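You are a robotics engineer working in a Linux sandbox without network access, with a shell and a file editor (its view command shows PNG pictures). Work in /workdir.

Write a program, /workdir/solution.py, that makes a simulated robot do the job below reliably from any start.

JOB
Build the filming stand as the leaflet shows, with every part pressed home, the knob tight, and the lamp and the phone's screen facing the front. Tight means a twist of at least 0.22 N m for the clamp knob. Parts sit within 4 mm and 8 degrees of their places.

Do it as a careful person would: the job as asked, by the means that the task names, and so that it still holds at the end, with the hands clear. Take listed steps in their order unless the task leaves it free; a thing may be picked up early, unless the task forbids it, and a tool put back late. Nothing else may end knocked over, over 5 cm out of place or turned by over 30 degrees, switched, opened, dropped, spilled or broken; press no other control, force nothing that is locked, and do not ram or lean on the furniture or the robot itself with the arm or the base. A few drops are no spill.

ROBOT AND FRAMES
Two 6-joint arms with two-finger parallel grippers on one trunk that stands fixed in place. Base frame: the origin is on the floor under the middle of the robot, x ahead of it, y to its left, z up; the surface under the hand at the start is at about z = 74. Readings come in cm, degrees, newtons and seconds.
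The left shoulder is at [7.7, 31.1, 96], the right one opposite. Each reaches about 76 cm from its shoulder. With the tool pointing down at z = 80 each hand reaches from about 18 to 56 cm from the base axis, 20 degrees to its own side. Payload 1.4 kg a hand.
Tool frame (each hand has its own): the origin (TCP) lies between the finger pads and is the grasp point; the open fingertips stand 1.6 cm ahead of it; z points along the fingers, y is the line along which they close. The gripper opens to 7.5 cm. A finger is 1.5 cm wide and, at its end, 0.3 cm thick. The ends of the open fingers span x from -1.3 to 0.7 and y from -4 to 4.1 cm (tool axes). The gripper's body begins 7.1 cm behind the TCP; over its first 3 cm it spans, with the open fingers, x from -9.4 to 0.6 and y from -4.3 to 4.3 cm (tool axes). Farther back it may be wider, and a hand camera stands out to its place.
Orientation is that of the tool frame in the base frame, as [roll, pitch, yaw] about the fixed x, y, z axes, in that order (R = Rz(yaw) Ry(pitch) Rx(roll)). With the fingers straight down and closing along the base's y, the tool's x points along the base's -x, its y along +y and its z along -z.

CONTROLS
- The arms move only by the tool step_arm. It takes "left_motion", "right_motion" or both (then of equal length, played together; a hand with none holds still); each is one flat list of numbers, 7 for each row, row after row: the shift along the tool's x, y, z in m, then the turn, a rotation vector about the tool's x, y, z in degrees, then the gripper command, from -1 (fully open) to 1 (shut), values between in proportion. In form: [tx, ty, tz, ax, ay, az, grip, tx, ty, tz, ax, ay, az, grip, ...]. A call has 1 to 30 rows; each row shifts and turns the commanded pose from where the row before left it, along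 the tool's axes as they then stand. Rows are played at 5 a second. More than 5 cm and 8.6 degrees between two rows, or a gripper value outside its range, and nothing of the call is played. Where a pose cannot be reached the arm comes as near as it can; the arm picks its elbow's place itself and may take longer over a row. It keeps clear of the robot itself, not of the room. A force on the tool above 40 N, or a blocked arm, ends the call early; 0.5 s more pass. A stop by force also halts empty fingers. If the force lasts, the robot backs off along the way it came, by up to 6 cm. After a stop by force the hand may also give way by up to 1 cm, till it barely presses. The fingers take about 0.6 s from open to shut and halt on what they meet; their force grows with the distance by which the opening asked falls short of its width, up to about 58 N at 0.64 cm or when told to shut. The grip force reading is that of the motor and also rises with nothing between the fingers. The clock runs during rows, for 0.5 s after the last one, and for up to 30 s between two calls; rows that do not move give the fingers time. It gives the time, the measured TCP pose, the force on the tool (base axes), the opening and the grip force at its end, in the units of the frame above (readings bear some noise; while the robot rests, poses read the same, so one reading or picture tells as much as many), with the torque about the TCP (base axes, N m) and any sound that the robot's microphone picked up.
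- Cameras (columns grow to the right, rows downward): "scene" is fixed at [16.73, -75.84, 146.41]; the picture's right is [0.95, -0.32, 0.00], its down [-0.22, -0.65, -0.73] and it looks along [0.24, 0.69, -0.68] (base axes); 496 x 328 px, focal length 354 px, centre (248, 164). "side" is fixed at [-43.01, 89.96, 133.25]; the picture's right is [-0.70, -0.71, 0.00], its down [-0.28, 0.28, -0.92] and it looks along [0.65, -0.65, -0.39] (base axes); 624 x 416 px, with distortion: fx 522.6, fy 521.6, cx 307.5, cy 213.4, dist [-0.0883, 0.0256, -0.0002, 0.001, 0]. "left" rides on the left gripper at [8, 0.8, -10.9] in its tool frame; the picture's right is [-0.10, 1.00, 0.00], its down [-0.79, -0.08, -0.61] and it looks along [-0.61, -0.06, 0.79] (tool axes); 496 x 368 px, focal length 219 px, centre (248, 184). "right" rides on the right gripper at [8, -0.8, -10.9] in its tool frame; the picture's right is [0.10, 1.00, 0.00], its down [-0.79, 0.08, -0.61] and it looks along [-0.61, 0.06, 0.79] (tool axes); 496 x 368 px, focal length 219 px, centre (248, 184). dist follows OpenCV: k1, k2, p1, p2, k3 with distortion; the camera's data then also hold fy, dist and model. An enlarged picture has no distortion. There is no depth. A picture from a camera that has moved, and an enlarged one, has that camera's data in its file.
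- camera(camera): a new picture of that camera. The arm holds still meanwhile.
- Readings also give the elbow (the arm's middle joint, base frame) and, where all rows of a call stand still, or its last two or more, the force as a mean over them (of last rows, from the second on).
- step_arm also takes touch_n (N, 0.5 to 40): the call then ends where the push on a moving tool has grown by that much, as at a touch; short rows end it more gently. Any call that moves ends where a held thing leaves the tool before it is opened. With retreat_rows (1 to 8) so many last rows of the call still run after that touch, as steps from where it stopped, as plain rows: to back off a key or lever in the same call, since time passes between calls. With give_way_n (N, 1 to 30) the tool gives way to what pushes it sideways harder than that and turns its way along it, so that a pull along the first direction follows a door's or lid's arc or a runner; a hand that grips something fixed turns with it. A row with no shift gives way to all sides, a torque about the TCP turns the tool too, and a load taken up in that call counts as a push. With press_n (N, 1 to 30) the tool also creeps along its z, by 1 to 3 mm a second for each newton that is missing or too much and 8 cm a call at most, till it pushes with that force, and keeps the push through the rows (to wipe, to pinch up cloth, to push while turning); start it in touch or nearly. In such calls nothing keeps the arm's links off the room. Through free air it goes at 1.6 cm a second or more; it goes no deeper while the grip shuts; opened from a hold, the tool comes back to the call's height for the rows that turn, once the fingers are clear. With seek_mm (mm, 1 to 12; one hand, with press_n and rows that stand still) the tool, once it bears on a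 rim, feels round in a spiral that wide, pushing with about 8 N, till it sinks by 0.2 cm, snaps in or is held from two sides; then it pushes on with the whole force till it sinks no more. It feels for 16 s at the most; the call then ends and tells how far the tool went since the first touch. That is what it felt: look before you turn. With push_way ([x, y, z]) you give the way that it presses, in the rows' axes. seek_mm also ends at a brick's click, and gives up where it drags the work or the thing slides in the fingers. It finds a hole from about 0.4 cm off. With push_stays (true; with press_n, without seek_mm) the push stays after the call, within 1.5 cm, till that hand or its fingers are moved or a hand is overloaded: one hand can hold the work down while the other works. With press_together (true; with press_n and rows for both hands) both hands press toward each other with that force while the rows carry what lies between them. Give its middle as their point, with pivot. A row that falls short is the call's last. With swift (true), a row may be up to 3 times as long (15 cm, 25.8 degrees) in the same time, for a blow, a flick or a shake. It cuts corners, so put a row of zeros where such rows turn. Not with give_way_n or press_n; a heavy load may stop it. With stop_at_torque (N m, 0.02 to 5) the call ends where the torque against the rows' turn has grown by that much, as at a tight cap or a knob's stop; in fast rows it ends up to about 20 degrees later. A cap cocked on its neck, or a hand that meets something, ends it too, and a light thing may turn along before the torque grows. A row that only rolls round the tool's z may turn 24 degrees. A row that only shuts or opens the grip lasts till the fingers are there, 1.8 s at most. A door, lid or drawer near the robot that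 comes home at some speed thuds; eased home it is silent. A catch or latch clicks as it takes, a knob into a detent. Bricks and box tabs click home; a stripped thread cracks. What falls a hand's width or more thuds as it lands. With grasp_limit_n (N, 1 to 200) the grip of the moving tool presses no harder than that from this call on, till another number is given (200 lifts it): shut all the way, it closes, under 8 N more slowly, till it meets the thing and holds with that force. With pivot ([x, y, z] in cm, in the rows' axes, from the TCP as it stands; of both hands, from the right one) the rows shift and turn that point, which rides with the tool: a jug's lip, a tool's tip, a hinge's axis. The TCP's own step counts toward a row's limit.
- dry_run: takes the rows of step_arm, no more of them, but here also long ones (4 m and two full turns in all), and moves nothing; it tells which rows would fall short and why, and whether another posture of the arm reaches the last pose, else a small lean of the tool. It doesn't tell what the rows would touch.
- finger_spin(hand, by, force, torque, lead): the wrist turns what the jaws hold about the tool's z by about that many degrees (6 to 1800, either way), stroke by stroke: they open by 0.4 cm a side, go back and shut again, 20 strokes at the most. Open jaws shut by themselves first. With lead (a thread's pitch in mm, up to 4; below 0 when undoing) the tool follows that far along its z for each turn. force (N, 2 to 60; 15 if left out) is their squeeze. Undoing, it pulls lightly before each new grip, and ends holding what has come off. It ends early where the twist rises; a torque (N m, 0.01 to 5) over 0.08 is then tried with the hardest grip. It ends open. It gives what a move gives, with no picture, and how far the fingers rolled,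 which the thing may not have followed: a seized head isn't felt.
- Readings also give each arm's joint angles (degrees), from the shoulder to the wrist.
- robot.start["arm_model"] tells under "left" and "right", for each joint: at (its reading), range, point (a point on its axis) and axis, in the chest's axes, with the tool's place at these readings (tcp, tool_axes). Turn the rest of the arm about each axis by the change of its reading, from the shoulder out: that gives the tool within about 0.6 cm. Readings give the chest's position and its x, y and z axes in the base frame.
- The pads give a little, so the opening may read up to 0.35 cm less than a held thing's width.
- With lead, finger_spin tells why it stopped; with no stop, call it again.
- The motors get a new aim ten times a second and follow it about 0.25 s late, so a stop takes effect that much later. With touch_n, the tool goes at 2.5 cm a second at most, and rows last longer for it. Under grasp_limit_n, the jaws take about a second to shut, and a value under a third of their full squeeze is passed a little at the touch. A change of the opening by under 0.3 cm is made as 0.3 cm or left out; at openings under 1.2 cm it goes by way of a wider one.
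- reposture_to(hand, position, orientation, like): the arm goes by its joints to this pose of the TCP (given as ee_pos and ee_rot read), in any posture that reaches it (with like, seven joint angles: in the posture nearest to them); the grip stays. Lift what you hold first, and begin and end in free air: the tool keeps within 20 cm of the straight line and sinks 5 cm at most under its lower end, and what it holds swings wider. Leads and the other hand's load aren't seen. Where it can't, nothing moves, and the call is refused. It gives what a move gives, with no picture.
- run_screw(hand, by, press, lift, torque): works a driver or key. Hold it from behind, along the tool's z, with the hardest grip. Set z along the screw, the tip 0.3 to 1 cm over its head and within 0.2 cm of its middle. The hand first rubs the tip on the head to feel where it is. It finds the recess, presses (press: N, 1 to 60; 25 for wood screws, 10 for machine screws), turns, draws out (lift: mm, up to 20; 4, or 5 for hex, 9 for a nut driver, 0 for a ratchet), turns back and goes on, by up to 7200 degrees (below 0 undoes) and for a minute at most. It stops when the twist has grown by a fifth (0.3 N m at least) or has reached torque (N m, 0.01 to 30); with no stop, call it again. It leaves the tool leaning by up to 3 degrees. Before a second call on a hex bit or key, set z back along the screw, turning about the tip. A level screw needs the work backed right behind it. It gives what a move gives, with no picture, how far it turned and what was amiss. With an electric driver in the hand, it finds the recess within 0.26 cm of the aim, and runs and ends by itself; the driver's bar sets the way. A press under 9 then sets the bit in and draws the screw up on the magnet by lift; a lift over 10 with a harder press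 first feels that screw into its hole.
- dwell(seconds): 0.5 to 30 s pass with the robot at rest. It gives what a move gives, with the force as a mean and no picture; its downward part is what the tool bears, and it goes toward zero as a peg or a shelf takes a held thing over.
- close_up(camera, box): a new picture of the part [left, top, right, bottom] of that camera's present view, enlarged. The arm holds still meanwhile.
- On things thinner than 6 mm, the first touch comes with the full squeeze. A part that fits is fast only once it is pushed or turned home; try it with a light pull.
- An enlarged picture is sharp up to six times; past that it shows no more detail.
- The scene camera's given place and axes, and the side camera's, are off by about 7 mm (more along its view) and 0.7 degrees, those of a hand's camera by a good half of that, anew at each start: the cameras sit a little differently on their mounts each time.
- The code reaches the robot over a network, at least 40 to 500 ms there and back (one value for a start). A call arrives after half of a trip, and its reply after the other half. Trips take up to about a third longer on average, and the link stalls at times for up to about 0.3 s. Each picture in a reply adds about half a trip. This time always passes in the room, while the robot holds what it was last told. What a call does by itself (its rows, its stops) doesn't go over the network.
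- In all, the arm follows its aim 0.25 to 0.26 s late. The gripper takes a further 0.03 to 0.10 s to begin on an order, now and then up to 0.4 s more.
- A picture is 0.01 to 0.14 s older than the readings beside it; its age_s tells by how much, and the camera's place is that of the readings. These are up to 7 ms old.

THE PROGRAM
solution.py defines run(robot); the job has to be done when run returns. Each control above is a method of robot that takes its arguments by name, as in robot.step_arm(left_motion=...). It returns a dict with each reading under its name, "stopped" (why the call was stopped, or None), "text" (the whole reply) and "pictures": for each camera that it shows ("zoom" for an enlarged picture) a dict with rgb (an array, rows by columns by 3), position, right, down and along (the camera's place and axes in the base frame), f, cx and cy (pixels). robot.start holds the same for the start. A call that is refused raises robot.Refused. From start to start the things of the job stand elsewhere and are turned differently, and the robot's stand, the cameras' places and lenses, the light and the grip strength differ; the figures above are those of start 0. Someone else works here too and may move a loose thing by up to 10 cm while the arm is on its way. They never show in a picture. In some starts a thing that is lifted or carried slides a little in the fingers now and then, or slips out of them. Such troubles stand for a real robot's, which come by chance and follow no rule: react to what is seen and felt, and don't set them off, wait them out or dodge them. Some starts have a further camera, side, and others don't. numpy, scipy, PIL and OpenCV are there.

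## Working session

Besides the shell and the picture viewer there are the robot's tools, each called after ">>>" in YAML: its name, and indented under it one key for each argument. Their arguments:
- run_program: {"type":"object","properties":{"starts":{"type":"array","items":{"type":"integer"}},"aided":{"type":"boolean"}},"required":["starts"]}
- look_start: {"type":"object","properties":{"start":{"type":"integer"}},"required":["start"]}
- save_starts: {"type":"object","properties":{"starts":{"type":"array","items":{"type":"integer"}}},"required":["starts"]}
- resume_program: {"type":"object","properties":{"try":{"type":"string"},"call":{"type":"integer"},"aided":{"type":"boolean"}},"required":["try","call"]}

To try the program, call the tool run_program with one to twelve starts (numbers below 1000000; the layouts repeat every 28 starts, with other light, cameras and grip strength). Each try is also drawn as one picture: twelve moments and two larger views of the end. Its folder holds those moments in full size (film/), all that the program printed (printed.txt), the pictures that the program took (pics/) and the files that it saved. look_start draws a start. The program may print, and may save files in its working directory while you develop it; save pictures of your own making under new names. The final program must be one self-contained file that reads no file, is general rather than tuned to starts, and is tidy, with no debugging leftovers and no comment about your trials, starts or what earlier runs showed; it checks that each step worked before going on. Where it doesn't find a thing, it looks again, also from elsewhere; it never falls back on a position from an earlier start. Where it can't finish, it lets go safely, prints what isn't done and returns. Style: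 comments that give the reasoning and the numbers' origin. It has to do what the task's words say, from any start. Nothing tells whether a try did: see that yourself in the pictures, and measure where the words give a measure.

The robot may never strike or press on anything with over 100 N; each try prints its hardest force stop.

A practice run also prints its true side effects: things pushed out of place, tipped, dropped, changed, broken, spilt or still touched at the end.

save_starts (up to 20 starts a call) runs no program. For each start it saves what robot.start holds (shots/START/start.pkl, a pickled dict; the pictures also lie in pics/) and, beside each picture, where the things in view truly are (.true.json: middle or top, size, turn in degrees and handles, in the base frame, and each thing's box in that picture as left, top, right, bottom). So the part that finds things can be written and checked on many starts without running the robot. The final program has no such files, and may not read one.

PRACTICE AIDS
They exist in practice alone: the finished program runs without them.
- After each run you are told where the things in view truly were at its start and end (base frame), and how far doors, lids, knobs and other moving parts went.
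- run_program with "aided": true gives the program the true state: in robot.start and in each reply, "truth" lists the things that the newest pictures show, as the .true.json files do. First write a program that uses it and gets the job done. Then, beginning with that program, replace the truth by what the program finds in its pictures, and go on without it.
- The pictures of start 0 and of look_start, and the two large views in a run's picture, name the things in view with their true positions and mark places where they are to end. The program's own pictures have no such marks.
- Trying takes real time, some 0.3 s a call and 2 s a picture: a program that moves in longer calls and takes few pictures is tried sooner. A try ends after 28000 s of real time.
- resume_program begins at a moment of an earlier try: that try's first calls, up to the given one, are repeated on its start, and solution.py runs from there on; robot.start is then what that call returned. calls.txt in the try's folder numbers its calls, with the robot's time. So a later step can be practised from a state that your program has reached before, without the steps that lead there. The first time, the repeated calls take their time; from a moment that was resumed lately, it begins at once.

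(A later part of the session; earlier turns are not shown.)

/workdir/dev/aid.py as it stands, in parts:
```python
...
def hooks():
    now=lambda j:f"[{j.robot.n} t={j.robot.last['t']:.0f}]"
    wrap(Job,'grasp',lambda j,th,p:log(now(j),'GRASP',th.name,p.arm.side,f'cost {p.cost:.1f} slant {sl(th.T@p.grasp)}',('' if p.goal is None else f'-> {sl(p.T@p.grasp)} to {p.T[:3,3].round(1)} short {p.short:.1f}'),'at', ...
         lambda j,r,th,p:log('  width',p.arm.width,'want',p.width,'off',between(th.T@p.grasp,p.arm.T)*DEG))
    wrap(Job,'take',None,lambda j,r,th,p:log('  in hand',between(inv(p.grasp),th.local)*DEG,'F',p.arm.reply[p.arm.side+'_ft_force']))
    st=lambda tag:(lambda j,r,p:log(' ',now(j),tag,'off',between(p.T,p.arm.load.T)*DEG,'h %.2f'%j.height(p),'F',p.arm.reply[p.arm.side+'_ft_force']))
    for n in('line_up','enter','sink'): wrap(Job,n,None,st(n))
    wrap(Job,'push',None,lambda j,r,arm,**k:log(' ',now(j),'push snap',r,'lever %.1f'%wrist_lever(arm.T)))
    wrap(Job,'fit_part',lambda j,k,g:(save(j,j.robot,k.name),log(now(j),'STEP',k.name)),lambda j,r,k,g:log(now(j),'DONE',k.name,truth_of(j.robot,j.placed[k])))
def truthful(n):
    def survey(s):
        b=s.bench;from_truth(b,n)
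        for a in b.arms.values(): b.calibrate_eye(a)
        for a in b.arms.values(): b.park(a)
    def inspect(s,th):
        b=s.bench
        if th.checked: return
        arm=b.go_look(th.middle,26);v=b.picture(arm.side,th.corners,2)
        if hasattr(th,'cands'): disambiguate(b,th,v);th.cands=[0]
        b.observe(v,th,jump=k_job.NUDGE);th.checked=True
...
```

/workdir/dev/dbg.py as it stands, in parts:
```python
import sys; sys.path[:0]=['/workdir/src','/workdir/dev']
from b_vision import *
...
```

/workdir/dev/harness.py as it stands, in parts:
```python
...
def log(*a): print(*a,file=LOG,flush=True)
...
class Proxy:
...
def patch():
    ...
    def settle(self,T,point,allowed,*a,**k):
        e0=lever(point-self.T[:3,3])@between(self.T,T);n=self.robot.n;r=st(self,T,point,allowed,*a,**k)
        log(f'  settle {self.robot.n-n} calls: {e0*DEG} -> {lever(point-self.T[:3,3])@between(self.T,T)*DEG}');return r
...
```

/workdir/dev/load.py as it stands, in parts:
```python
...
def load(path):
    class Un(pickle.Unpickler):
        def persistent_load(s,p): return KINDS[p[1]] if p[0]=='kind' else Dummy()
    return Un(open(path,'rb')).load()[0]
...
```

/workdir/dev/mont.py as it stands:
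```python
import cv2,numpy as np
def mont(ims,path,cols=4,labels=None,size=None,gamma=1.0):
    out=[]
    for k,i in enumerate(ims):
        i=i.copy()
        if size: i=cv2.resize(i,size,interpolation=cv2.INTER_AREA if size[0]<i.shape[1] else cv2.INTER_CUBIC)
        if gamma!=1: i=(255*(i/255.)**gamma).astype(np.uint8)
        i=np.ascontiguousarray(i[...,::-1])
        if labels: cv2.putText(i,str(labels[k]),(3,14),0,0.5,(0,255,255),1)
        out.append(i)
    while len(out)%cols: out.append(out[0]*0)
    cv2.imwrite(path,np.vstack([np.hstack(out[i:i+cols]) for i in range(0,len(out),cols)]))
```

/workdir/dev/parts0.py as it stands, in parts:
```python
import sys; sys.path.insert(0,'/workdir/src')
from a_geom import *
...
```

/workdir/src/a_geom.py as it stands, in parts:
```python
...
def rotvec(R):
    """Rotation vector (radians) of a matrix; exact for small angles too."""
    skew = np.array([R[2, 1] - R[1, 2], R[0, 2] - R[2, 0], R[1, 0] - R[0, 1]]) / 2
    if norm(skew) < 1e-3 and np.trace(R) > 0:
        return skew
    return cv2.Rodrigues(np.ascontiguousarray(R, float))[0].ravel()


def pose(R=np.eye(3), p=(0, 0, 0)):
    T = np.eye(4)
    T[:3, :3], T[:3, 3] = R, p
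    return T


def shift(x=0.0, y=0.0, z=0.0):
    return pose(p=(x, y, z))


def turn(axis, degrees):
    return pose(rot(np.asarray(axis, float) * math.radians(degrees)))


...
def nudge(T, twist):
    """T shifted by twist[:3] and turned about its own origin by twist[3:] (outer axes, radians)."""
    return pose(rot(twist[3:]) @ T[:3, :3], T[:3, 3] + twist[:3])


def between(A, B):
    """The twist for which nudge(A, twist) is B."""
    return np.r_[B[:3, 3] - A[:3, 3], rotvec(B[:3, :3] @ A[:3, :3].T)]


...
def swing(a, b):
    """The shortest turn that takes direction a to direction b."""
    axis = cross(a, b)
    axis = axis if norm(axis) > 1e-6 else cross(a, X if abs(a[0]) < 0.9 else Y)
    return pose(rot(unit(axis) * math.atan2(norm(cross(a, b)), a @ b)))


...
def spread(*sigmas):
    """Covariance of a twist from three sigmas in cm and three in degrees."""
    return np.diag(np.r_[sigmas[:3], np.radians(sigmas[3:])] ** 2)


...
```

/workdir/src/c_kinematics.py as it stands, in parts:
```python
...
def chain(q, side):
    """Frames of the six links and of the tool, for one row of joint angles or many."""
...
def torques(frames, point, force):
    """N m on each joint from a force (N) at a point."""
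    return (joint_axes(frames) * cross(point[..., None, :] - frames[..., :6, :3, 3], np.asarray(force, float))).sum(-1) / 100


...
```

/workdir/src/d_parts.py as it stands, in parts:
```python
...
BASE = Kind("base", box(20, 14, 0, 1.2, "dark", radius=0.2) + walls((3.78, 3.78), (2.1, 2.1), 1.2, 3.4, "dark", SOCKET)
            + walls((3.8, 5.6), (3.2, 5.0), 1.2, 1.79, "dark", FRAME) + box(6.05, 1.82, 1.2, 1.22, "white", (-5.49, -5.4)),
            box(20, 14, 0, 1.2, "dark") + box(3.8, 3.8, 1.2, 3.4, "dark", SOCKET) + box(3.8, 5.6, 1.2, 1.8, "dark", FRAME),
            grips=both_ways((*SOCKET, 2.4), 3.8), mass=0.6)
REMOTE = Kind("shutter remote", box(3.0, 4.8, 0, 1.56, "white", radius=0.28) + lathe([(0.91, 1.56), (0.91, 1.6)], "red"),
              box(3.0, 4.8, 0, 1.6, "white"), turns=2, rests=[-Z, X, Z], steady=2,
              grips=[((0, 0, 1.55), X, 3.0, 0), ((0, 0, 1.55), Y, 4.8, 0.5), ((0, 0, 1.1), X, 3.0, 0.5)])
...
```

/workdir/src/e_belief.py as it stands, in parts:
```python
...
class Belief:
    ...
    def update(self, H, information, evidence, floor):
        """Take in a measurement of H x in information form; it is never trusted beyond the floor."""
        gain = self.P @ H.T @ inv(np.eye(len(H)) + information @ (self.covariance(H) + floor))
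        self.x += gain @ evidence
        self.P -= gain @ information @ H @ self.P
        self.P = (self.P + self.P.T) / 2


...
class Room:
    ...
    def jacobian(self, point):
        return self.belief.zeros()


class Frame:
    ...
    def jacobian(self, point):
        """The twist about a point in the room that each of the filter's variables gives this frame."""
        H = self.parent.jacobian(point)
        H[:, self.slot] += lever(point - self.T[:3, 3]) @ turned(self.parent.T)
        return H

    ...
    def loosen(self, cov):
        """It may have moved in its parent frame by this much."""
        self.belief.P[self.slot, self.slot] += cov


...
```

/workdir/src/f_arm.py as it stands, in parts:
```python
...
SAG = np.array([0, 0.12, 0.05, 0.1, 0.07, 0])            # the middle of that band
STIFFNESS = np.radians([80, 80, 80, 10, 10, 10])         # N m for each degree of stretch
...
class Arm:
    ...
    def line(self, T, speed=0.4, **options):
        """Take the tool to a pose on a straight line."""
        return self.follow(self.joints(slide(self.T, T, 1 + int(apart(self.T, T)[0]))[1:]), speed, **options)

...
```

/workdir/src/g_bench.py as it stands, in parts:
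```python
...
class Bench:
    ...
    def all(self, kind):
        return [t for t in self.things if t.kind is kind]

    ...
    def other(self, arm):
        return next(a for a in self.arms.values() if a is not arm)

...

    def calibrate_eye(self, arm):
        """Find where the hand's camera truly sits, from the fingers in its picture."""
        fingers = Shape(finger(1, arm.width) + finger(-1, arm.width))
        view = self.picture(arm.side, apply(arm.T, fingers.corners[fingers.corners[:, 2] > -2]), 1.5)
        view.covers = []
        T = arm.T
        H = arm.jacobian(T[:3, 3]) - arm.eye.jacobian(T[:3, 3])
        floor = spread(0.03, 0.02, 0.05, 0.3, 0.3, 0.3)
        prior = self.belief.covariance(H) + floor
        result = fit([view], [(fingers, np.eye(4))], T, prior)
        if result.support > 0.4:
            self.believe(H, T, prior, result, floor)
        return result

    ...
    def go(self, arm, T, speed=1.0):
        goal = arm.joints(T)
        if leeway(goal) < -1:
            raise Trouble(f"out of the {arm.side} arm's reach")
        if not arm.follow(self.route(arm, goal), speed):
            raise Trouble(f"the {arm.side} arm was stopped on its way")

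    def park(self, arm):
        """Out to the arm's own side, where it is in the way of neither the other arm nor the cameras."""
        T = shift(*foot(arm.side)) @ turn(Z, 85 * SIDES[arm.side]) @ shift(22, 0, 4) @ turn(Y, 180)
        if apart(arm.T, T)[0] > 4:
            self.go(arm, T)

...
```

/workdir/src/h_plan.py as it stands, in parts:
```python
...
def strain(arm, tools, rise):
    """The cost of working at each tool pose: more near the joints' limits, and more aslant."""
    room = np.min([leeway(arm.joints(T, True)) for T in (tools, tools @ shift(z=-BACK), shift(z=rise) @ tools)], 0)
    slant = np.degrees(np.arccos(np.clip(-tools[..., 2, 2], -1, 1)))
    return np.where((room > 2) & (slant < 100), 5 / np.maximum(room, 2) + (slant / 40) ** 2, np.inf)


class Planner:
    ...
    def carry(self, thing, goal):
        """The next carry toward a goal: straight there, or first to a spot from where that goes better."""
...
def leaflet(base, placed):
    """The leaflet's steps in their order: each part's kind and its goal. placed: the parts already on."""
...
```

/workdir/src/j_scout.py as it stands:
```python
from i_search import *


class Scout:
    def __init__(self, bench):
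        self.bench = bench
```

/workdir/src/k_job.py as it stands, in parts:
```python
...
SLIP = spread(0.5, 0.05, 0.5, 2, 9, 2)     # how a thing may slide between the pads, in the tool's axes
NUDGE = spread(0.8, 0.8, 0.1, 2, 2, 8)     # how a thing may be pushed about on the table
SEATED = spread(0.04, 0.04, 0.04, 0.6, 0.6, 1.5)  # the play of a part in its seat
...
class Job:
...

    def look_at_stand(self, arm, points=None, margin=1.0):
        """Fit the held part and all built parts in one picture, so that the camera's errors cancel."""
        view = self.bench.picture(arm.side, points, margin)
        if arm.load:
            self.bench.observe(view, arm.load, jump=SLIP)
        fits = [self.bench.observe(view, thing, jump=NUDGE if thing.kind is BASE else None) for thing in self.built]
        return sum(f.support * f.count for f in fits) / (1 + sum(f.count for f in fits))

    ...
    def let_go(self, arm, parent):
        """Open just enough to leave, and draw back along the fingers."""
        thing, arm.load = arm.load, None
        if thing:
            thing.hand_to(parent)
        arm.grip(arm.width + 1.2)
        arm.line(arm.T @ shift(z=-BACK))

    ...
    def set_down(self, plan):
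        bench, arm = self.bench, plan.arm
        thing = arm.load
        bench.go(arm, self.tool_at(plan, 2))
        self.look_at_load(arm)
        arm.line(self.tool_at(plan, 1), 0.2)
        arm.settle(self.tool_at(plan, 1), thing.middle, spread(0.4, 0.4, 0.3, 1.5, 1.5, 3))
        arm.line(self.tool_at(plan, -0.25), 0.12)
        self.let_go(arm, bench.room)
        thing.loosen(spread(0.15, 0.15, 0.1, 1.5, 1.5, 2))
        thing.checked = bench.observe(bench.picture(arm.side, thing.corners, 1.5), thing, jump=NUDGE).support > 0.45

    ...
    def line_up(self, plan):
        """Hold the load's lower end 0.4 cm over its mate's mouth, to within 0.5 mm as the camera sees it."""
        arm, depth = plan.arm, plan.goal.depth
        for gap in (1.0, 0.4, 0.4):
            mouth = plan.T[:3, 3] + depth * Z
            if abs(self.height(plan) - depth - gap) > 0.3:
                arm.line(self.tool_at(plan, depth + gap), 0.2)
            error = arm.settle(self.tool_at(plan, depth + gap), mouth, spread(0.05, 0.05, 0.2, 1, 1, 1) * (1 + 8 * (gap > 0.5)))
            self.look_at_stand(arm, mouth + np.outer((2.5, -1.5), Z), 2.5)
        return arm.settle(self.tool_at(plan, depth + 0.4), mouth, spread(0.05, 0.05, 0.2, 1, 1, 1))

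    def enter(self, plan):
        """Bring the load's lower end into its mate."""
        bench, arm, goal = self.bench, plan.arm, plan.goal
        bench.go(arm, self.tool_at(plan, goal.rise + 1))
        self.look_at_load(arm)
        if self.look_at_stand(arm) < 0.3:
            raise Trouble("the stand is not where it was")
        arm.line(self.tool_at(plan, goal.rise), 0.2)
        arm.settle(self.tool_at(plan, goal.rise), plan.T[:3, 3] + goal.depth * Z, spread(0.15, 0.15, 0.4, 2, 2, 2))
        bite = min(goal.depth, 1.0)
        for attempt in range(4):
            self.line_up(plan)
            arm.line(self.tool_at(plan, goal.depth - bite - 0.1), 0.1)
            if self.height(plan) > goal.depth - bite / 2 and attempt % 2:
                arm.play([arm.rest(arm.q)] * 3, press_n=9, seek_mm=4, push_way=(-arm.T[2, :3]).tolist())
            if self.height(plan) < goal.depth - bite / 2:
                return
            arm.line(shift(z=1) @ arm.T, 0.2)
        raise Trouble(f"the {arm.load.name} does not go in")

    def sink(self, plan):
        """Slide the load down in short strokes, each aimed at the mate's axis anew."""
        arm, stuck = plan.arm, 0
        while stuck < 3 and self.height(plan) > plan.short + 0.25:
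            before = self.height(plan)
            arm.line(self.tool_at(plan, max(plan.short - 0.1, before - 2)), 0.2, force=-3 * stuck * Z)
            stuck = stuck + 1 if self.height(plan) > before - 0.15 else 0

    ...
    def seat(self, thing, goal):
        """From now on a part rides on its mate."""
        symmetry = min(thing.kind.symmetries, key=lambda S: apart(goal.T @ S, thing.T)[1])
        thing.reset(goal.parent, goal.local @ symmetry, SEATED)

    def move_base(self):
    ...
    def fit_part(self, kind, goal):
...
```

View /workdir/runs/020_start8/film.png

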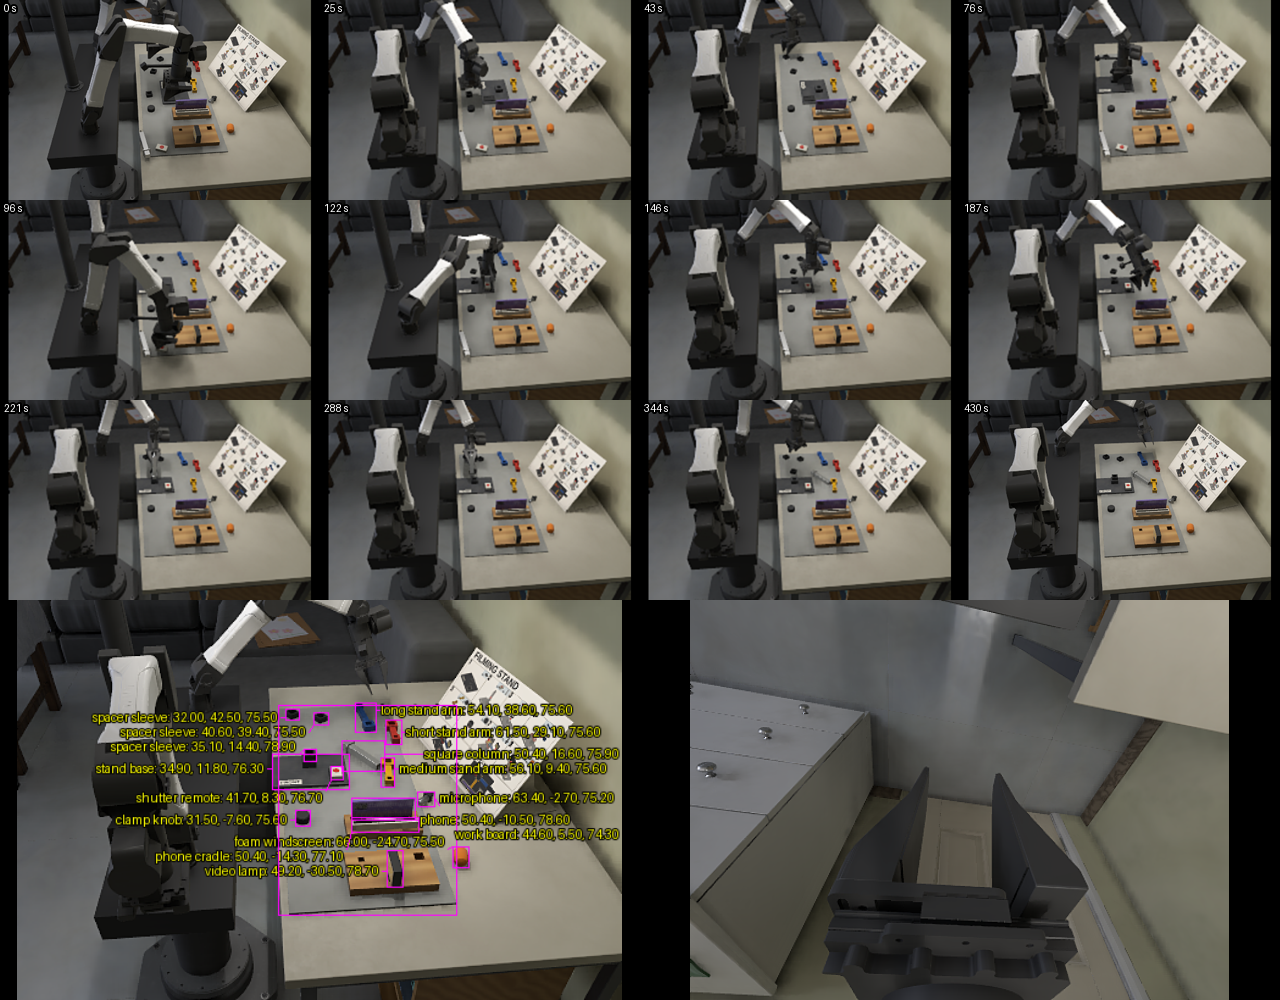

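```bash
cd /workdir && grep "^  o[0-9]\|in hand" runs/020_start8/log.txt | head -42 | cut -c1-170 | sed 's/  */ /g'; ./py - <<'E'
from mont import *
mont([cv2.imread(f'runs/020_start8/o{n:03d}.jpg')[...,::-1] for n in (8,9,12,13,24,25,26,28)],'v/a.png',4)
E
```

```text
 o1 [8] sleeve sup 0.84 n 232 d [-0.15 0.25 -0.19 1.51 -1.28 -1.6 ] true [31.3, 4.0, 75.5] yaw -174.0 tilt 0 est-true [-0.01 -0.03 0. ]
 o2 [10] sleeve sup 0.85 n 349 d [ 0.02 -0.52 0.03 -0.75 0.32 -0.17] true [31.3, 4.0, 75.5] yaw -174.0 tilt 0 est-true [-0. -0.04 0. ]
 o3 [17] sleeve sup 0.81 n 307 d [-0.01 -0.12 -0.06 -0.34 -0.39 0.02] true [31.0, 4.3, 77.9] yaw -175.0 tilt 1 est-true [-0.04 -0.09 -0.02]
 in hand [-0.1 -0.01 0.03 -0.34 -0.28 -0.02] F [-0.4, 0.1, -3.4]
 o4 [19] sleeve sup 0.83 n 307 d [ 0.01 0. -0.02 -0.27 -0.15 -0.04] true [31.8, 42.6, 77.9] yaw -58.0 tilt 1 est-true [ 0.2 -0.06 -0.36]
 o5 [24] sleeve sup 0.79 n 310 d [-0.11 0.02 -0.14 0.41 1.24 0.14] true [32.0, 42.5, 75.5] yaw -58.0 tilt 0 est-true [ 0. 0.08 -0.18]
 o6 [26] base sup 0.80 n 452 d [-0.02 -0.14 -0.38 0.38 1.28 0.82] true [44.6, 5.6, 76.3] yaw -91.0 tilt 0 est-true [ 0.03 -0.05 -0.02]
 o7 [28] base sup 0.74 n 363 d [-0.06 -0.01 -0.07 0.33 -0.42 0.05] true [44.6, 5.6, 76.3] yaw -91.0 tilt 0 est-true [ 0.02 -0.05 -0.02]
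 o8 [38] base sup 0.74 n 276 d [-0. -0.07 -0.02 -0.14 -0.15 0.12] true [44.6, 5.6, 76.4] yaw -91.0 tilt 0 est-true [-0.13 0.06 0.07]
 in hand [-0.05 -0. 0.01 -0.15 0.74 -0.1 ] F [-13.9, 9.9, -19.6]
 o9 [40] base sup 0.75 n 271 d [ 0.17 -0.01 -0.06 -0.3 -3.53 -0.24] true [34.7, 12.5, 76.5] yaw 0.0 tilt 3 est-true [ 0.11 -0.27 0.06]
 o10 [51] base sup 0.74 n 343 d [ 0.02 0.18 -0.1 -0.96 -1.81 -0.28] true [34.9, 11.8, 76.3] yaw -1.0 tilt 0 est-true [-0.04 -0.04 -0.02]
 o11 [54] shutter remote sup 0.80 n 142 d [-0.78 -1.05 -0.95 -2.91 -0.6 3.37] true [34.1, -33.2, 75.4] yaw -113.0 tilt 0 est-true [-0.01 0.01 -0. ]
 o12 [56] shutter remote sup 0.84 n 164 d [ 0.06 0.38 0.46 0.05 -0.88 -0.14] true [34.1, -33.2, 75.4] yaw -113.0 tilt 0 est-true [-0.01 0.04 0. ]
 o13 [63] shutter remote sup 0.85 n 120 d [-0.03 0.04 0.04 0.36 0.15 0.03] true [33.9, -33.2, 78.2] yaw -113.0 tilt 1 est-true [0.08 0.1 0.08]
 in hand [-0.04 0.02 -0.1 -0.24 0.23 0.02] F [0.6, -0.8, -4.0]
 o14 [65] shutter remote sup 0.93 n 121 d [ 0.01 -0.03 0.04 0.36 -0.32 -0.12] true [41.0, 7.8, 78.0] yaw -2.0 tilt 2 est-true [0.02 0.12 0.26]
 o15 [66] shutter remote sup 0.80 n 59 d [ 0.02 -0.06 0.08 0.02 -0.07 -0.01] true [41.1, 7.9, 78.0] yaw -2.0 tilt 2 est-true [-0.02 0.07 0.3 ]
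 o15 [66] base sup 0.59 n 326 d [ 0.07 0.31 0.07 -0.07 -0.66 0.49] true [34.9, 11.8, 76.3] yaw -1.0 tilt 0 est-true [-0.02 0.02 -0.01]
 o16 [70] shutter remote sup 0.93 n 121 d [-0. 0. 0. 0.16 -0.07 -0.04] true [41.6, 8.4, 78.3] yaw 0.0 tilt 0 est-true [-0.16 -0.19 -0.01]
 o16 [70] base sup 0.70 n 334 d [-0.14 -0.02 -0.09 0.13 0.45 -0.14] true [34.9, 11.8, 76.3] yaw -1.0 tilt 0 est-true [-0.03 0.02 -0.02]
 o17 [78] shutter remote sup 0.94 n 121 d [-0. 0. -0. 0.08 -0.06 -0.06] true [41.6, 8.4, 77.5] yaw -1.0 tilt 0 est-true [-0.13 -0.15 0.08]
 o17 [78] base sup 0.65 n 324 d [-0.1 -0.03 -0.07 0.01 0.25 -0.06] true [34.9, 11.8, 76.3] yaw -1.0 tilt 0 est-true [-0.03 0.01 -0.02]
 o18 [84] shutter remote sup 0.92 n 121 d [-0. -0. 0.01 0.28 -0.01 -0.07] true [41.4, 8.3, 77.2] yaw -1.0 tilt 0 est-true [ 0.06 -0.11 0.24]
 o18 [84] base sup 0.68 n 292 d [ 0.03 0.1 0.13 0.2 -0.02 0.03] true [34.9, 11.8, 76.3] yaw -1.0 tilt 0 est-true [-0.03 0.02 -0.02]
 o19 [93] shutter remote sup 0.88 n 164 d [-0.05 0.05 0.22 -0.07 -0.36 -0.12] true [41.6, 8.4, 76.7] yaw -1.0 tilt 0 est-true [-0.01 -0.05 0.05]
 o20 [109] base sup 0.78 n 421 d [ 0.07 0.06 0.08 0.41 -0.24 -0.13] true [34.9, 11.8, 76.3] yaw -1.0 tilt 0 est-true [-0.04 0.05 0.03]
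 o20 [109] shutter remote sup 0.85 n 163 d [ 0.03 0.07 0.23 -0.06 -0.01 -0.08] true [41.6, 8.4, 76.7] yaw -1.0 tilt 0 est-true [ 0.02 -0.05 -0. ]
 o21 [113] column sup 0.82 n 186 d [-0.07 0.09 -0.17 0.09 -0.18 -0.12] true [26.8, -29.9, 75.9] yaw 99.0 tilt 93 est-true [ 0. 0.02 -0.05]
 o22 [117] column sup 0.66 n 188 d [ 0.17 0.09 0.39 -0.35 0.73 0.13] true [26.8, -29.9, 75.9] yaw 99.0 tilt 93 est-true [ 0.03 0.06 -0.01]
 o23 [129] column sup 0.60 n 117 d [ 0.04 0.05 0.06 -0.1 -0.05 -0.04] true [26.9, -29.7, 77.5] yaw 90.0 tilt 92 est-true [-0.14 0.1 -0. ]
 in hand [0.02 0.04 0.08 0.03 1.21 0.1 ] F [-0.5, 0.2, -5.3]
 o24 [132] column sup 0.67 n 117 d [ 0.08 -0.07 -0.21 0.07 -0.14 -0.15] true [34.8, 14.2, 88.1] yaw 89.0 tilt 1 est-true [ 0.06 0.11 -0.15]
 o25 [133] column sup 0.71 n 81 d [ 0.01 -0.03 -0.13 0.04 -0.02 0.07] true [34.8, 14.2, 88.1] yaw 89.0 tilt 1 est-true [ 0.09 0.1 -0.21]
 o25 [133] base sup 0.65 n 215 d [ 0.06 0.21 -0.2 0.2 -0.08 0.25] true [34.9, 11.8, 76.3] yaw -1.0 tilt 0 est-true [-0.04 0.08 0.05]
 o25 [133] shutter remote sup 0.58 n 39 d [ 0.12 -0.13 -0.26 -0.03 0.04 0.04] true [41.6, 8.4, 76.7] yaw -1.0 tilt 0 est-true [ 0.02 -0.08 -0.05]
 o26 [138] column sup 0.89 n 80 d [0. 0.04 0.06 0.28 0.17 0.08] true [34.8, 14.3, 87.1] yaw 89.0 tilt 0 est-true [ 0.07 0.01 -0.04]
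 o26 [138] base sup 0.76 n 57 d [ 0.11 -0.12 -0. -2.12 0.07 0.14] true [34.9, 11.8, 76.3] yaw -1.0 tilt 0 est-true [0.07 0.01 0.04]
 o26 [138] shutter remote sup 0.00 n 0 d [0. 0. 0. 0. 0. 0.] true [41.6, 8.4, 76.7] yaw -1.0 tilt 0 est-true [ 0.14 -0.11 0.07]
 o27 [144] column sup 0.87 n 84 d [-0.01 0.02 -0.01 0.21 -0.16 0.04] true [35.0, 14.6, 86.2] yaw 89.0 tilt 2 est-true [ 0.01 0.01 -0.03]
 o27 [144] base sup 0.71 n 52 d [-0.06 -0.16 0. -2.25 0. 0.2 ] true [34.9, 11.8, 76.3] yaw -1.0 tilt 0 est-true [ 0.02 -0.08 0.03]
 o27 [144] shutter remote sup 0.00 n 0 d [0. 0. 0. 0. 0. 0.] true [41.6, 8.4, 76.7] yaw -1.0 tilt 0 est-true [ 0.1 -0.17 0.2 ]
```

View /workdir/v/a.png

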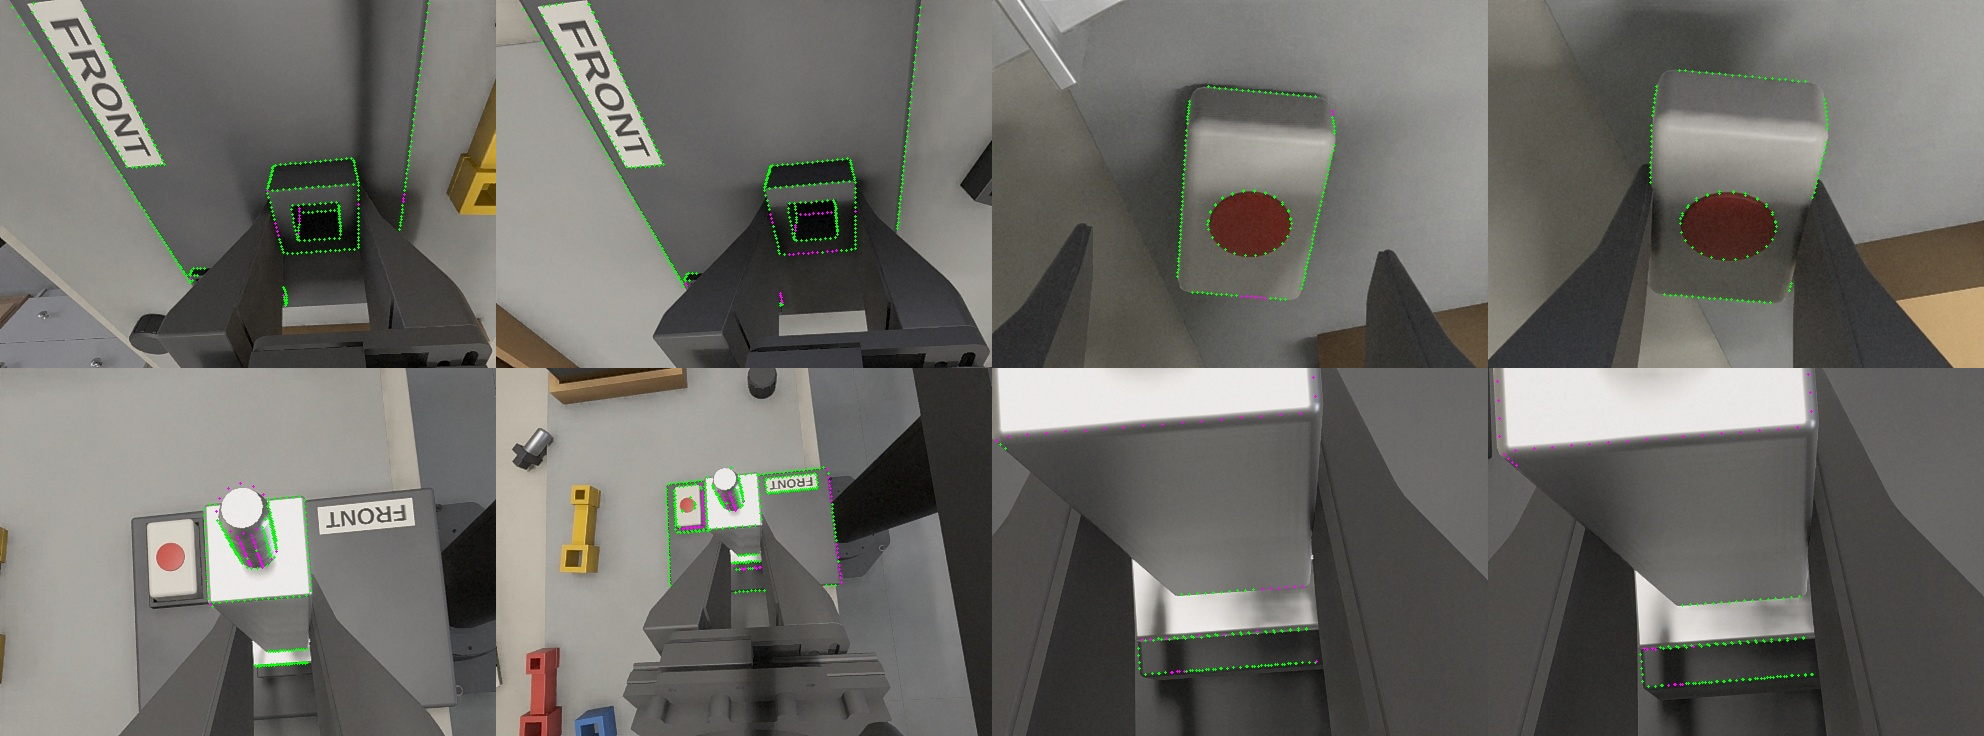

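```bash
cd /workdir && python3 - <<'E'
p='src/g_bench.py';s=open(p).read()
s=s.replace('''    def calibrate_eye(self, arm):''','''    def rests_like(self, thing, T):
        """A thing has come to rest with the height and the lean of this pose."""
        goal = nudge(thing.T, np.r_[0, 0, T[2, 3] - thing.T[2, 3], rotvec(swing(thing.T[:3, :3] @ T[2, :3], Z)[:3, :3])])
        information = inv(spread(1e3, 1e3, 0.02, 0.1, 0.1, 1e4))
        self.belief.update(thing.jacobian(thing.T[:3, 3]), information, information @ between(thing.T, goal), 0)

    def calibrate_eye(self, arm):''')
open(p,'w').write(s)
p='src/k_job.py';s=open(p).read()
s=s.replace("NUDGE = spread(0.8, 0.8, 0.1, 2, 2, 8) ","NUDGE = spread(0.8, 0.8, 0, 0, 0, 8)   ")
s=s.replace('''    def look_at_stand(self, arm, points=None, margin=1.0):''','''    def look_at_stand(self, arm, points=None, margin=1.0, jump=None):''')
s=s.replace("jump=NUDGE if thing.kind is BASE else None) for thing in self.built]","jump=jump if thing.kind is BASE else None) for thing in self.built]")
s=s.replace("if self.look_at_stand(arm) < 0.3:","if self.look_at_stand(arm, jump=NUDGE) < 0.3:")
s=s.replace('''        thing.loosen(spread(0.15, 0.15, 0.1, 1.5, 1.5, 2))
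''','''        thing.loosen(spread(0.15, 0.15, 0.5, 4, 4, 2))
        bench.rests_like(thing, plan.T)
''')
s=s.replace('''            self.look_at_stand(arm, mouth + np.outer((2.5, -1.5), Z), 2.5)
''','''            self.look_at_stand(arm, np.vstack([plan.goal.parent.corners, arm.load.corners]))
            if gap < 0.5:
                self.look_at_stand(arm, mouth + np.outer((2.5, -1.5), Z), 3)
''')
s=s.replace("for gap in (1.0, 0.4, 0.4):","for gap in (1.0, 0.4):")
open(p,'w').write(s)
p='src/d_parts.py';s=open(p).read()
s=s.replace("3.8), mass=0.6)","3.8), mass=1.3)");open(p,'w').write(s)
E
cat > solution.py <<'E'
import sys; sys.path[:0]=['/workdir/src','/workdir/dev']
from aid import *
def run(robot):
  try:
    n=int(os.getcwd().split('start')[-1]);hooks();truthful(n);patch();j=Job(Proxy(robot));b=j.bench
    take=Job.take
    def weigh(j,th,p):
        take(j,th,p);arm=p.arm
        if th.kind is BASE:
            for dz in (2,2,-1.5,-1.5,2):
                arm.line(shift(z=dz)@arm.T,.15);r=j.robot.dwell(seconds=.6);arm.take(r)
                fr=chain(arm.q,arm.side);u=torques(fr,fr[6,:3,3],Z)
                log('weigh',dz,arm.T[2,3],r[arm.side+'_ft_force'],'kg by lag',((arm.aim-arm.q-SAG)*STIFFNESS/u/9.81)[1:3])
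    Job.take=weigh
    def push(j,arm,most=32):
        th=j.cur
        if th.kind is not REMOTE: return PUSH(j,arm,most)
    PUSH=Job.push
    j.scout.survey();base=j.move_base()
    for kind,goal in k_job.leaflet(base,j.placed):
        if kind is REMOTE:
            th=b.all(REMOTE)[0];j.scout.inspect(th);p=j.planner.carry(th,goal);j.take(th,p);j.enter(p);j.sink(p);arm=p.arm;j.let_go(arm,base);j.seat(th,goal);j.built.append(th);j.placed[kind]=th
            j.look_at_stand(arm,th.corners,2)
            arm=b.arms['left'];b.park(b.other(arm));arm.opening=2.8
            T=min([th.T@shift(z=1.56+1.4)@turn(Z,a)@turn(Y,180) for a in(0,180)],key=lambda T:strain(arm,T,3))
            b.go(arm,shift(z=3)@T);j.look_at_stand(arm,th.corners,2);arm.line(shift(z=.6)@T,.2);arm.settle(shift(z=.6)@T,T[:3,3],spread(.1,.1,.3,2,2,2));arm.line(shift(z=-.3)@T,.1)
            j.robot.verbose=True;j.push(arm);j.robot.verbose=False;log('F',arm.reply['left_ft_force'],arm.T[:3,3]-T[:3,3]);arm.line(shift(z=3)@arm.T);j.look_at_stand(arm,th.corners,2)
        else: j.fit_part(kind,goal)
  except Exception: log(traceback.format_exc())
E
```

```text
(no output)
```

>>> run_program:
  starts: [8,12]
  aided: true

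```text
start 8: the program ran to its end; ended at 82 s after 51 calls; force stops 0; side effects: rig base is still touched; picture: runs/021_start8/film.png
truly, at the start (base frame, cm): stand base middle [44.6, 5.6, 76.3], turned -91.0 degrees; spacer sleeve middle [40.6, 39.4, 75.5], turned -56.0 degrees; short stand arm middle [61.5, 29.2, 75.6], turned 88.0 degrees; spacer sleeve middle [31.3, 4.0, 75.5], turned -174.0 degrees; long stand arm middle [54.1, 38.6, 75.6], turned 96.0 degrees; spacer sleeve middle [35.2, 25.6, 75.5], turned 66.0 degrees; medium stand arm middle [56.0, 9.4, 75.6], turned -7.0 degrees; phone middle [50.4, -10.5, 78.6], turned 179.0 degrees; shutter remote middle [34.1, -33.2, 75.4], turned -113.0 degrees; square column middle [26.8, -29.9, 75.9], turned 99.0 degrees; clamp knob middle [31.5, -7.6, 75.6], turned 118.0 degrees; microphone middle [63.4, -2.7, 75.2], turned 42.0 degrees; foam windscreen middle [66.0, -24.7, 75.5], turned 75.0 degrees; video lamp middle [49.2, -30.5, 78.7], turned -91.0 degrees; phone cradle middle [50.4, -14.3, 77.1], turned -1.0 degrees; parts block middle [49.2, -27.5, 75.7], turned -91.0 degrees
truly, at the end (base frame, cm): stand base middle [43.6, 7.1, 76.3], turned -82.0 degrees; spacer sleeve middle [40.6, 39.4, 75.5], turned -56.0 degrees; short stand arm middle [61.5, 29.2, 75.6], turned 88.0 degrees; spacer sleeve middle [31.7, 42.6, 75.5], turned -58.0 degrees; long stand arm middle [54.1, 38.6, 75.6], turned 96.0 degrees; spacer sleeve middle [35.2, 25.6, 75.5], turned 66.0 degrees; medium stand arm middle [56.0, 9.4, 75.6], turned -7.0 degrees; phone middle [50.4, -10.5, 78.6], turned 179.0 degrees; shutter remote middle [34.1, -33.2, 75.4], turned -113.0 degrees; square column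 middle [26.8, -29.9, 75.9], turned 99.0 degrees; clamp knob middle [31.5, -7.6, 75.6], turned 118.0 degrees; microphone middle [63.4, -2.7, 75.2], turned 42.0 degrees; foam windscreen middle [66.0, -24.7, 75.5], turned 75.0 degrees; video lamp middle [49.2, -30.5, 78.7], turned -91.0 degrees; phone cradle middle [50.4, -14.3, 77.1], turned -1.0 degrees; work board middle [44.6, 5.6, 74.3], turned -91.0 degrees
solution.py:13: RuntimeWarning: divide by zero encountered in divide
  log('weigh',dz,arm.T[2,3],r[arm.side+'_ft_force'],'kg by lag',((arm.aim-arm.q-SAG)*STIFFNESS/u/9.81)[1:3])

start 12: the program ran to its end; ended at 277 s after 161 calls; force stops 0; side effects: rig column is still touched; rig column does not stay where it was left; picture: runs/021_start12/film.png
truly, at the start (base frame, cm): stand base middle [52.1, 2.2, 76.3], turned -87.0 degrees; spacer sleeve middle [32.8, 18.2, 75.5], turned -154.0 degrees; short stand arm middle [55.4, 25.4, 75.6], turned 114.0 degrees; spacer sleeve middle [42.2, 43.1, 75.5], turned 119.0 degrees; long stand arm middle [46.9, 31.4, 75.6], turned -87.0 degrees; spacer sleeve middle [25.8, 24.6, 75.5], turned -62.0 degrees; medium stand arm middle [27.2, -2.9, 75.6], turned 23.0 degrees; phone middle [48.4, -12.1, 78.6], turned -177.0 degrees; shutter remote middle [32.4, -35.9, 75.4], turned 6.0 degrees; square column middle [31.4, -23.1, 75.9], turned 8.0 degrees; clamp knob middle [31.4, -13.9, 75.6], turned 3.0 degrees; microphone middle [34.9, -42.1, 75.1], turned 101.0 degrees; foam windscreen middle [27.5, -31.5, 76.1], turned 10.0 degrees; video lamp middle [48.3, -32.1, 78.7], turned -87.0 degrees; phone cradle middle [48.5, -15.9, 77.1], turned 3.0 degrees; work board middle [41.6, 3.6,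 74.3], turned -87.0 degrees
truly, at the end (base frame, cm): stand base middle [37.2, 12.5, 76.3], turned -1.0 degrees; spacer sleeve middle [33.4, 34.8, 75.5], turned -122.0 degrees; short stand arm middle [55.4, 25.4, 75.6], turned 114.0 degrees; spacer sleeve middle [42.2, 43.1, 75.5], turned 119.0 degrees; long stand arm middle [46.8, 31.4, 75.6], turned -87.0 degrees; spacer sleeve middle [25.7, 24.6, 75.5], turned -62.0 degrees; medium stand arm middle [27.2, -2.9, 75.6], turned 23.0 degrees; phone middle [48.4, -12.1, 78.6], turned -177.0 degrees; shutter remote middle [44.0, 9.0, 76.7], turned 179.0 degrees; square column middle [37.6, 15.0, 88.9], turned -92.0 degrees; clamp knob middle [31.4, -13.9, 75.6], turned 3.0 degrees; microphone middle [34.9, -42.1, 75.1], turned 101.0 degrees; foam windscreen middle [27.5, -31.6, 76.1], turned -63.0 degrees; video lamp middle [48.3, -32.1, 78.7], turned -87.0 degrees; phone cradle middle [48.5, -15.9, 77.1], turned 3.0 degrees; work board middle [41.6, 3.6, 74.3], turned -87.0 degrees
solution.py:13: RuntimeWarning: divide by zero encountered in divide
  log('weigh',dz,arm.T[2,3],r[arm.side+'_ft_force'],'kg by lag',((arm.aim-arm.q-SAG)*STIFFNESS/u/9.81)[1:3])
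```

```bash
cd /workdir && cat > l2 <<'E'
#!/bin/bash
# l2 start [from-pattern] : condensed log
cd /workdir; d=$(ls -d runs/* | grep "start$1\$" | tail -1); echo $d; awk "/${2:-.}/{f=1} f" $d/log.txt | grep -v "${3:-^  o[0-9]\|settle\|cands\|CHECK\|^    \|aid.py}" | sed 's/  */ /g; s/\[ /[/g; s/ \]/]/g; s/\([[ -]\)0\./\1./g' | cut -c1-${4:-200}
E
chmod +x l2; ./l2 8; ./l2 12
```

```text
runs/021_start8
[8 t=18] GRASP sleeve left cost 2.3 slant 0 -> 0 to [32.3 42.6 74.6] short .0 at [31.3 4. 75.5] grip [-. -. 1.9]
 width 3.1 want 3.2 off [-.07 .07 .01 -.09 -.13 -.12]
 in hand [-.19 -.01 .02 -.55 -.24 .06] F [.8, .0, -4.4]
[25 t=46] GRASP base left cost .9 slant 4 -> 4 to [36. 11. 74.6] short .0 at [44.6 5.5 76.3] grip [-.05 2.5 3.1]
 width 3.79 want 3.8 off [.14 .32 .08 -.24 -.24 .03]
 in hand [-.31 -. .05 -.09 .12 -.12] F [-8.7, 6.2, -23.0]
weigh 2 78.20165359971571 [-9.2, 5.6, -22.2] kg by lag [2.06 2.79]
weigh 2 78.23121185886944 [-7.1, 4.4, -23.0] kg by lag [2.03 2.9]
weigh -1.5 77.6619707256174 [2.8, -2.6, -6.4] kg by lag [.71 .58]
weigh -1.5 77.64717972522067 [4.9, -3.2, -2.1] kg by lag [.61 .26]
weigh 2 77.93344100709194 [-7.9, 4.7, -21.5] kg by lag [1.97 2.77]
 [51 t=81.6] step_arm {} stopped: stopped in row 7 (left hand): the arm was blocked; the commanded pose is now the measured one {'stopped in row 7 (left hand)': 'the arm was blocked; the commanded pos
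Traceback (most recent call last):
 File "solution.py", line 19, in run
 File "/workdir/src/k_job.py", line 194, in move_base
 File "/workdir/src/k_job.py", line 96, in set_down
 File "/workdir/src/g_bench.py", line 218, in go
f_arm.Trouble: the left arm was stopped on its way

runs/021_start12
[8 t=18] GRASP sleeve left cost 2.3 slant 0 -> 0 to [33.9 34.8 74.6] short .0 at [32.8 18.2 75.5] grip [-. -. 1.9]
 width 3.1 want 3.2 off [-.06 .01 -.05 .01 .06 -.34]
 in hand [-.07 -.01 .01 -.07 -.67 -.24] F [-.5, 1.0, -4.2]
[28 t=50] GRASP base right cost 2.1 slant 30 -> 30 to [36. 12. 74.6] short .0 at [52.1 2.2 76.3] grip [-. 2.15 3.01]
 width 3.8 want 3.8 off [-.03 .13 -.04 .15 -.26 .18]
 in hand [.2 .01 .15 -.09 -4.57 .06] F [-10.9, -8.7, -20.2]
weigh 2 78.93154713812002 [-9.0, -6.7, -20.4] kg by lag [1.8 2.27]
weigh 2 78.93222657469202 [-7.2, -5.5, -20.7] kg by lag [1.88 2.38]
weigh -1.5 78.3720524008171 [4.5, 3.3, -7.7] kg by lag [.91 .56]
weigh -1.5 78.20866572927807 [1.1, 1.6, -7.0] kg by lag [.78 .59]
weigh 2 78.92630246978723 [-8.4, -7.3, -19.2] kg by lag [1.74 2.14]
[65 t=117] GRASP shutter remote right cost 2.5 slant 19 -> 19 to [43.5 9.4 75.8] short .5 at [32.4 -35.9 75.4] grip [-. .23 2.21]
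 width 2.9 want 3.0 off [.03 -.05 -.07 -.16 -.27 -.25]
 in hand [-.01 .01 -.02 -.83 .27 -.15] F [.4, -.3, -4.5]
 [98 t=163] line_up off [-.02 -. .82 -.08 -.67 .01] h .82 F [3.8, 3.2, .2]
 [118 t=184] line_up off [-.11 -.08 1.15 -.75 -.25 -.02] h 1.15 F [-.7, -2.0, -.7]
 [120 t=204.2] step_arm {'press_n': 9, 'seek_mm': 4, 'push_way': [.31341736686930316, .011009803800589949, .9495516512359847]} stopped: None {'the right tool went since the first touch': [.12, -.13, -
 [120 t=204] enter off [-.35 .03 -.18 .71 -.12 -.03] h -.18 F [.7, -.2, 10.7]
 [120 t=204] sink off [-.35 .03 -.18 .71 -.12 -.03] h -.18 F [.7, -.2, 10.7]
 [134 t=231.2] step_arm {} stopped: None {}
 [135 t=232.5] step_arm {} stopped: None {}
 [136 t=233.8] step_arm {} stopped: None {}
 [137 t=235.1] step_arm {} stopped: None {}
 [138 t=236.4] step_arm {} stopped: None {}
 [139 t=237.5] step_arm {} stopped: None {}
 [140 t=238.6] step_arm {} stopped: None {}
 [140 t=239] push snap False lever 4.4
F [-3.5, .6, -.5] [-.15 .24 .04]
[142 t=240] STEP column
[145 t=250] GRASP column right cost 5.5 slant 22 -> 71 to [37.2 15.1 75.8] short .0 at [31.3 -23. 75.8] grip [-.66 . 8.23]
 width 1.95 want 2.0 off [-.01 -.03 -.03 -.15 .36 -.58]
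 in hand [-.13 .01 .09 .55 -.32 -.05] F [-.3, -.1, -4.2]
Traceback (most recent call last):
 File "solution.py", line 28, in run
 File "/workdir/src/k_job.py", line 225, in fit_part
 File "/workdir/src/k_job.py", line 127, in enter
f_arm.Trouble: the stand is not where it was
```

```bash
cd /workdir && ./l2 12 "GRASP shutter" "zzz" 170 | head -36; ./py - <<'E'
from mont import *
mont([cv2.imread(f'runs/021_start12/o{n:03d}.jpg')[...,::-1] for n in (14,15,17,18,20,21)],'v/a.png',3)
E
```

```text
runs/021_start12
[65 t=117] GRASP shutter remote right cost 2.5 slant 19 -> 19 to [43.5 9.4 75.8] short .5 at [32.4 -35.9 75.4] grip [-. .23 2.21]
 o12 [67] shutter remote sup .86 n 163 d [-.2 -.25 .47 -.73 -1.11 .03] true [32.4, -35.9, 75.4] yaw 6.0 tilt 0 est-true [-.01 .02 .01]
 settle 1 calls: [.33 .03 -. .02 -.59 -.29] -> [.14 .04 -.01 .03 -.06 .36]
 settle 2 calls: [.35 -.19 .13 .02 -.66 -.14] -> [-.03 .05 .06 .17 .3 .24]
 width 2.9 want 3.0 off [.03 -.05 -.07 -.16 -.27 -.25]
 o13 [75] shutter remote sup .90 n 122 d [.02 -.07 -.06 .16 -.76 .43] true [32.1, -35.9, 78.1] yaw 6.0 tilt 1 est-true [-.05 . .04]
 in hand [-.01 .01 -.02 -.83 .27 -.15] F [.4, -.3, -4.5]
 o14 [78] shutter remote sup .93 n 122 d [. -. .02 .36 -.09 -.06] true [43.8, 9.0, 79.8] yaw 179.0 tilt 1 est-true [-.17 .21 -.]
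 o15 [79] shutter remote sup .93 n 59 d [-. -.02 .01 -.18 .06 .14] true [43.8, 9.1, 79.8] yaw 179.0 tilt 1 est-true [-.18 .1 -.01]
 o15 [79] base sup .66 n 409 d [.15 .05 -.02 .22 .03 -.17] true [37.2, 12.4, 76.3] yaw -1.0 tilt 0 est-true [-.32 .26 .]
 settle 4 calls: [.09 . -.42 -.04 .34 -.12] -> [-.05 -.04 -.14 .08 .8 .11]
 settle 1 calls: [.03 -.21 -.47 -.29 .47 .01] -> [.03 .02 -.33 .42 .43 -.16]
 o16 [87] shutter remote sup .89 n 60 d [. -.04 .04 .09 .08 .05] true [44.0, 9.1, 78.5] yaw 179.0 tilt 1 est-true [-.2 .24 .07]
 o16 [87] base sup .68 n 382 d [.02 .04 -.01 .1 -.03 -.11] true [37.2, 12.4, 76.3] yaw -1.0 tilt 0 est-true [-.31 .27 .]
 settle 2 calls: [.26 .13 .05 .41 -.04 -.31] -> [-.01 -.03 .08 .09 .58 -.28]
 o17 [91] shutter remote sup .92 n 59 d [. -.02 .03 .08 . -.05] true [44.0, 9.2, 77.5] yaw 179.0 tilt 1 est-true [-.17 .22 .16]
 o17 [91] base sup .68 n 355 d [.02 .02 .09 .08 .03 -.13] true [37.2, 12.4, 76.3] yaw -1.0 tilt 0 est-true [-.31 .27 .]
 o18 [92] shutter remote sup .93 n 122 d [. .01 -. .06 -.06 -.06] true [44.0, 9.2, 77.5] yaw 179.0 tilt 1 est-true [-.19 .19 .08]
 o18 [92] base sup .66 n 294 d [-. .07 -.02 .21 .27 .09] true [37.2, 12.4, 76.3] yaw -1.0 tilt 0 est-true [-.3 .29 .]
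 settle 6 calls: [-.17 -.17 . .01 .86 -.24] -> [.02 . .17 .08 .67 -.01]
 [98 t=163] line_up off [-.02 -. .82 -.08 -.67 .01] h .82 F [3.8, 3.2, .2]
 settle 1 calls: [.27 .02 .31 .26 -.17 -.11] -> [.09 .1 .1 .58 .28 -.23]
 o19 [103] shutter remote sup .91 n 59 d [. -.03 .03 .06 . -.03] true [43.9, 9.1, 77.9] yaw 179.0 tilt 1 est-true [-.17 .21 .23]
 o19 [103] base sup .67 n 368 d [.06 -. .07 .03 -.12 -.09] true [37.2, 12.4, 76.3] yaw -1.0 tilt 0 est-true [-.29 .29 .]
 settle 6 calls: [.43 .23 .31 .76 -.48 -.35] -> [.1 .13 .02 .63 .3 -.25]
 o20 [111] shutter remote sup .92 n 59 d [-. -.02 .01 .04 -.02 -.05] true [44.0, 9.1, 77.6] yaw 180.0 tilt 1 est-true [-.25 .21 .07]
 o20 [111] base sup .69 n 353 d [-.01 .01 -.03 . . -.06] true [37.2, 12.4, 76.3] yaw -1.0 tilt 0 est-true [-.29 .29 .]
 o21 [112] shutter remote sup .94 n 122 d [-. .01 -.01 .04 -.04 -.04] true [44.0, 9.1, 77.6] yaw 180.0 tilt 1 est-true [-.27 .21 .07]
 o21 [112] base sup .69 n 276 d [-.03 .11 -.05 .22 .28 .14] true [37.2, 12.4, 76.3] yaw -1.0 tilt 0 est-true [-.28 .31 .]
 settle 6 calls: [-.07 -.04 -.09 .58 .56 -.38] -> [.1 .09 -.15 .75 .25 .02]
 [118 t=184] line_up off [-.11 -.08 1.15 -.75 -.25 -.02] h 1.15 F [-.7, -2.0, -.7]
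 [120 t=204.2] step_arm {'press_n': 9, 'seek_mm': 4, 'push_way': [.31341736686930316, .011009803800589949, .9495516512359847]} stopped: None {'the right tool went since t
 [120 t=204] enter off [-.35 .03 -.18 .71 -.12 -.03] h -.18 F [.7, -.2, 10.7]
 [120 t=204] sink off [-.35 .03 -.18 .71 -.12 -.03] h -.18 F [.7, -.2, 10.7]
 o22 [124] base sup .71 n 244 d [-.01 .18 .07 .36 .14 .14] true [37.2, 12.5, 76.3] yaw -1.0 tilt 0 est-true [-.28 .24 .]
```

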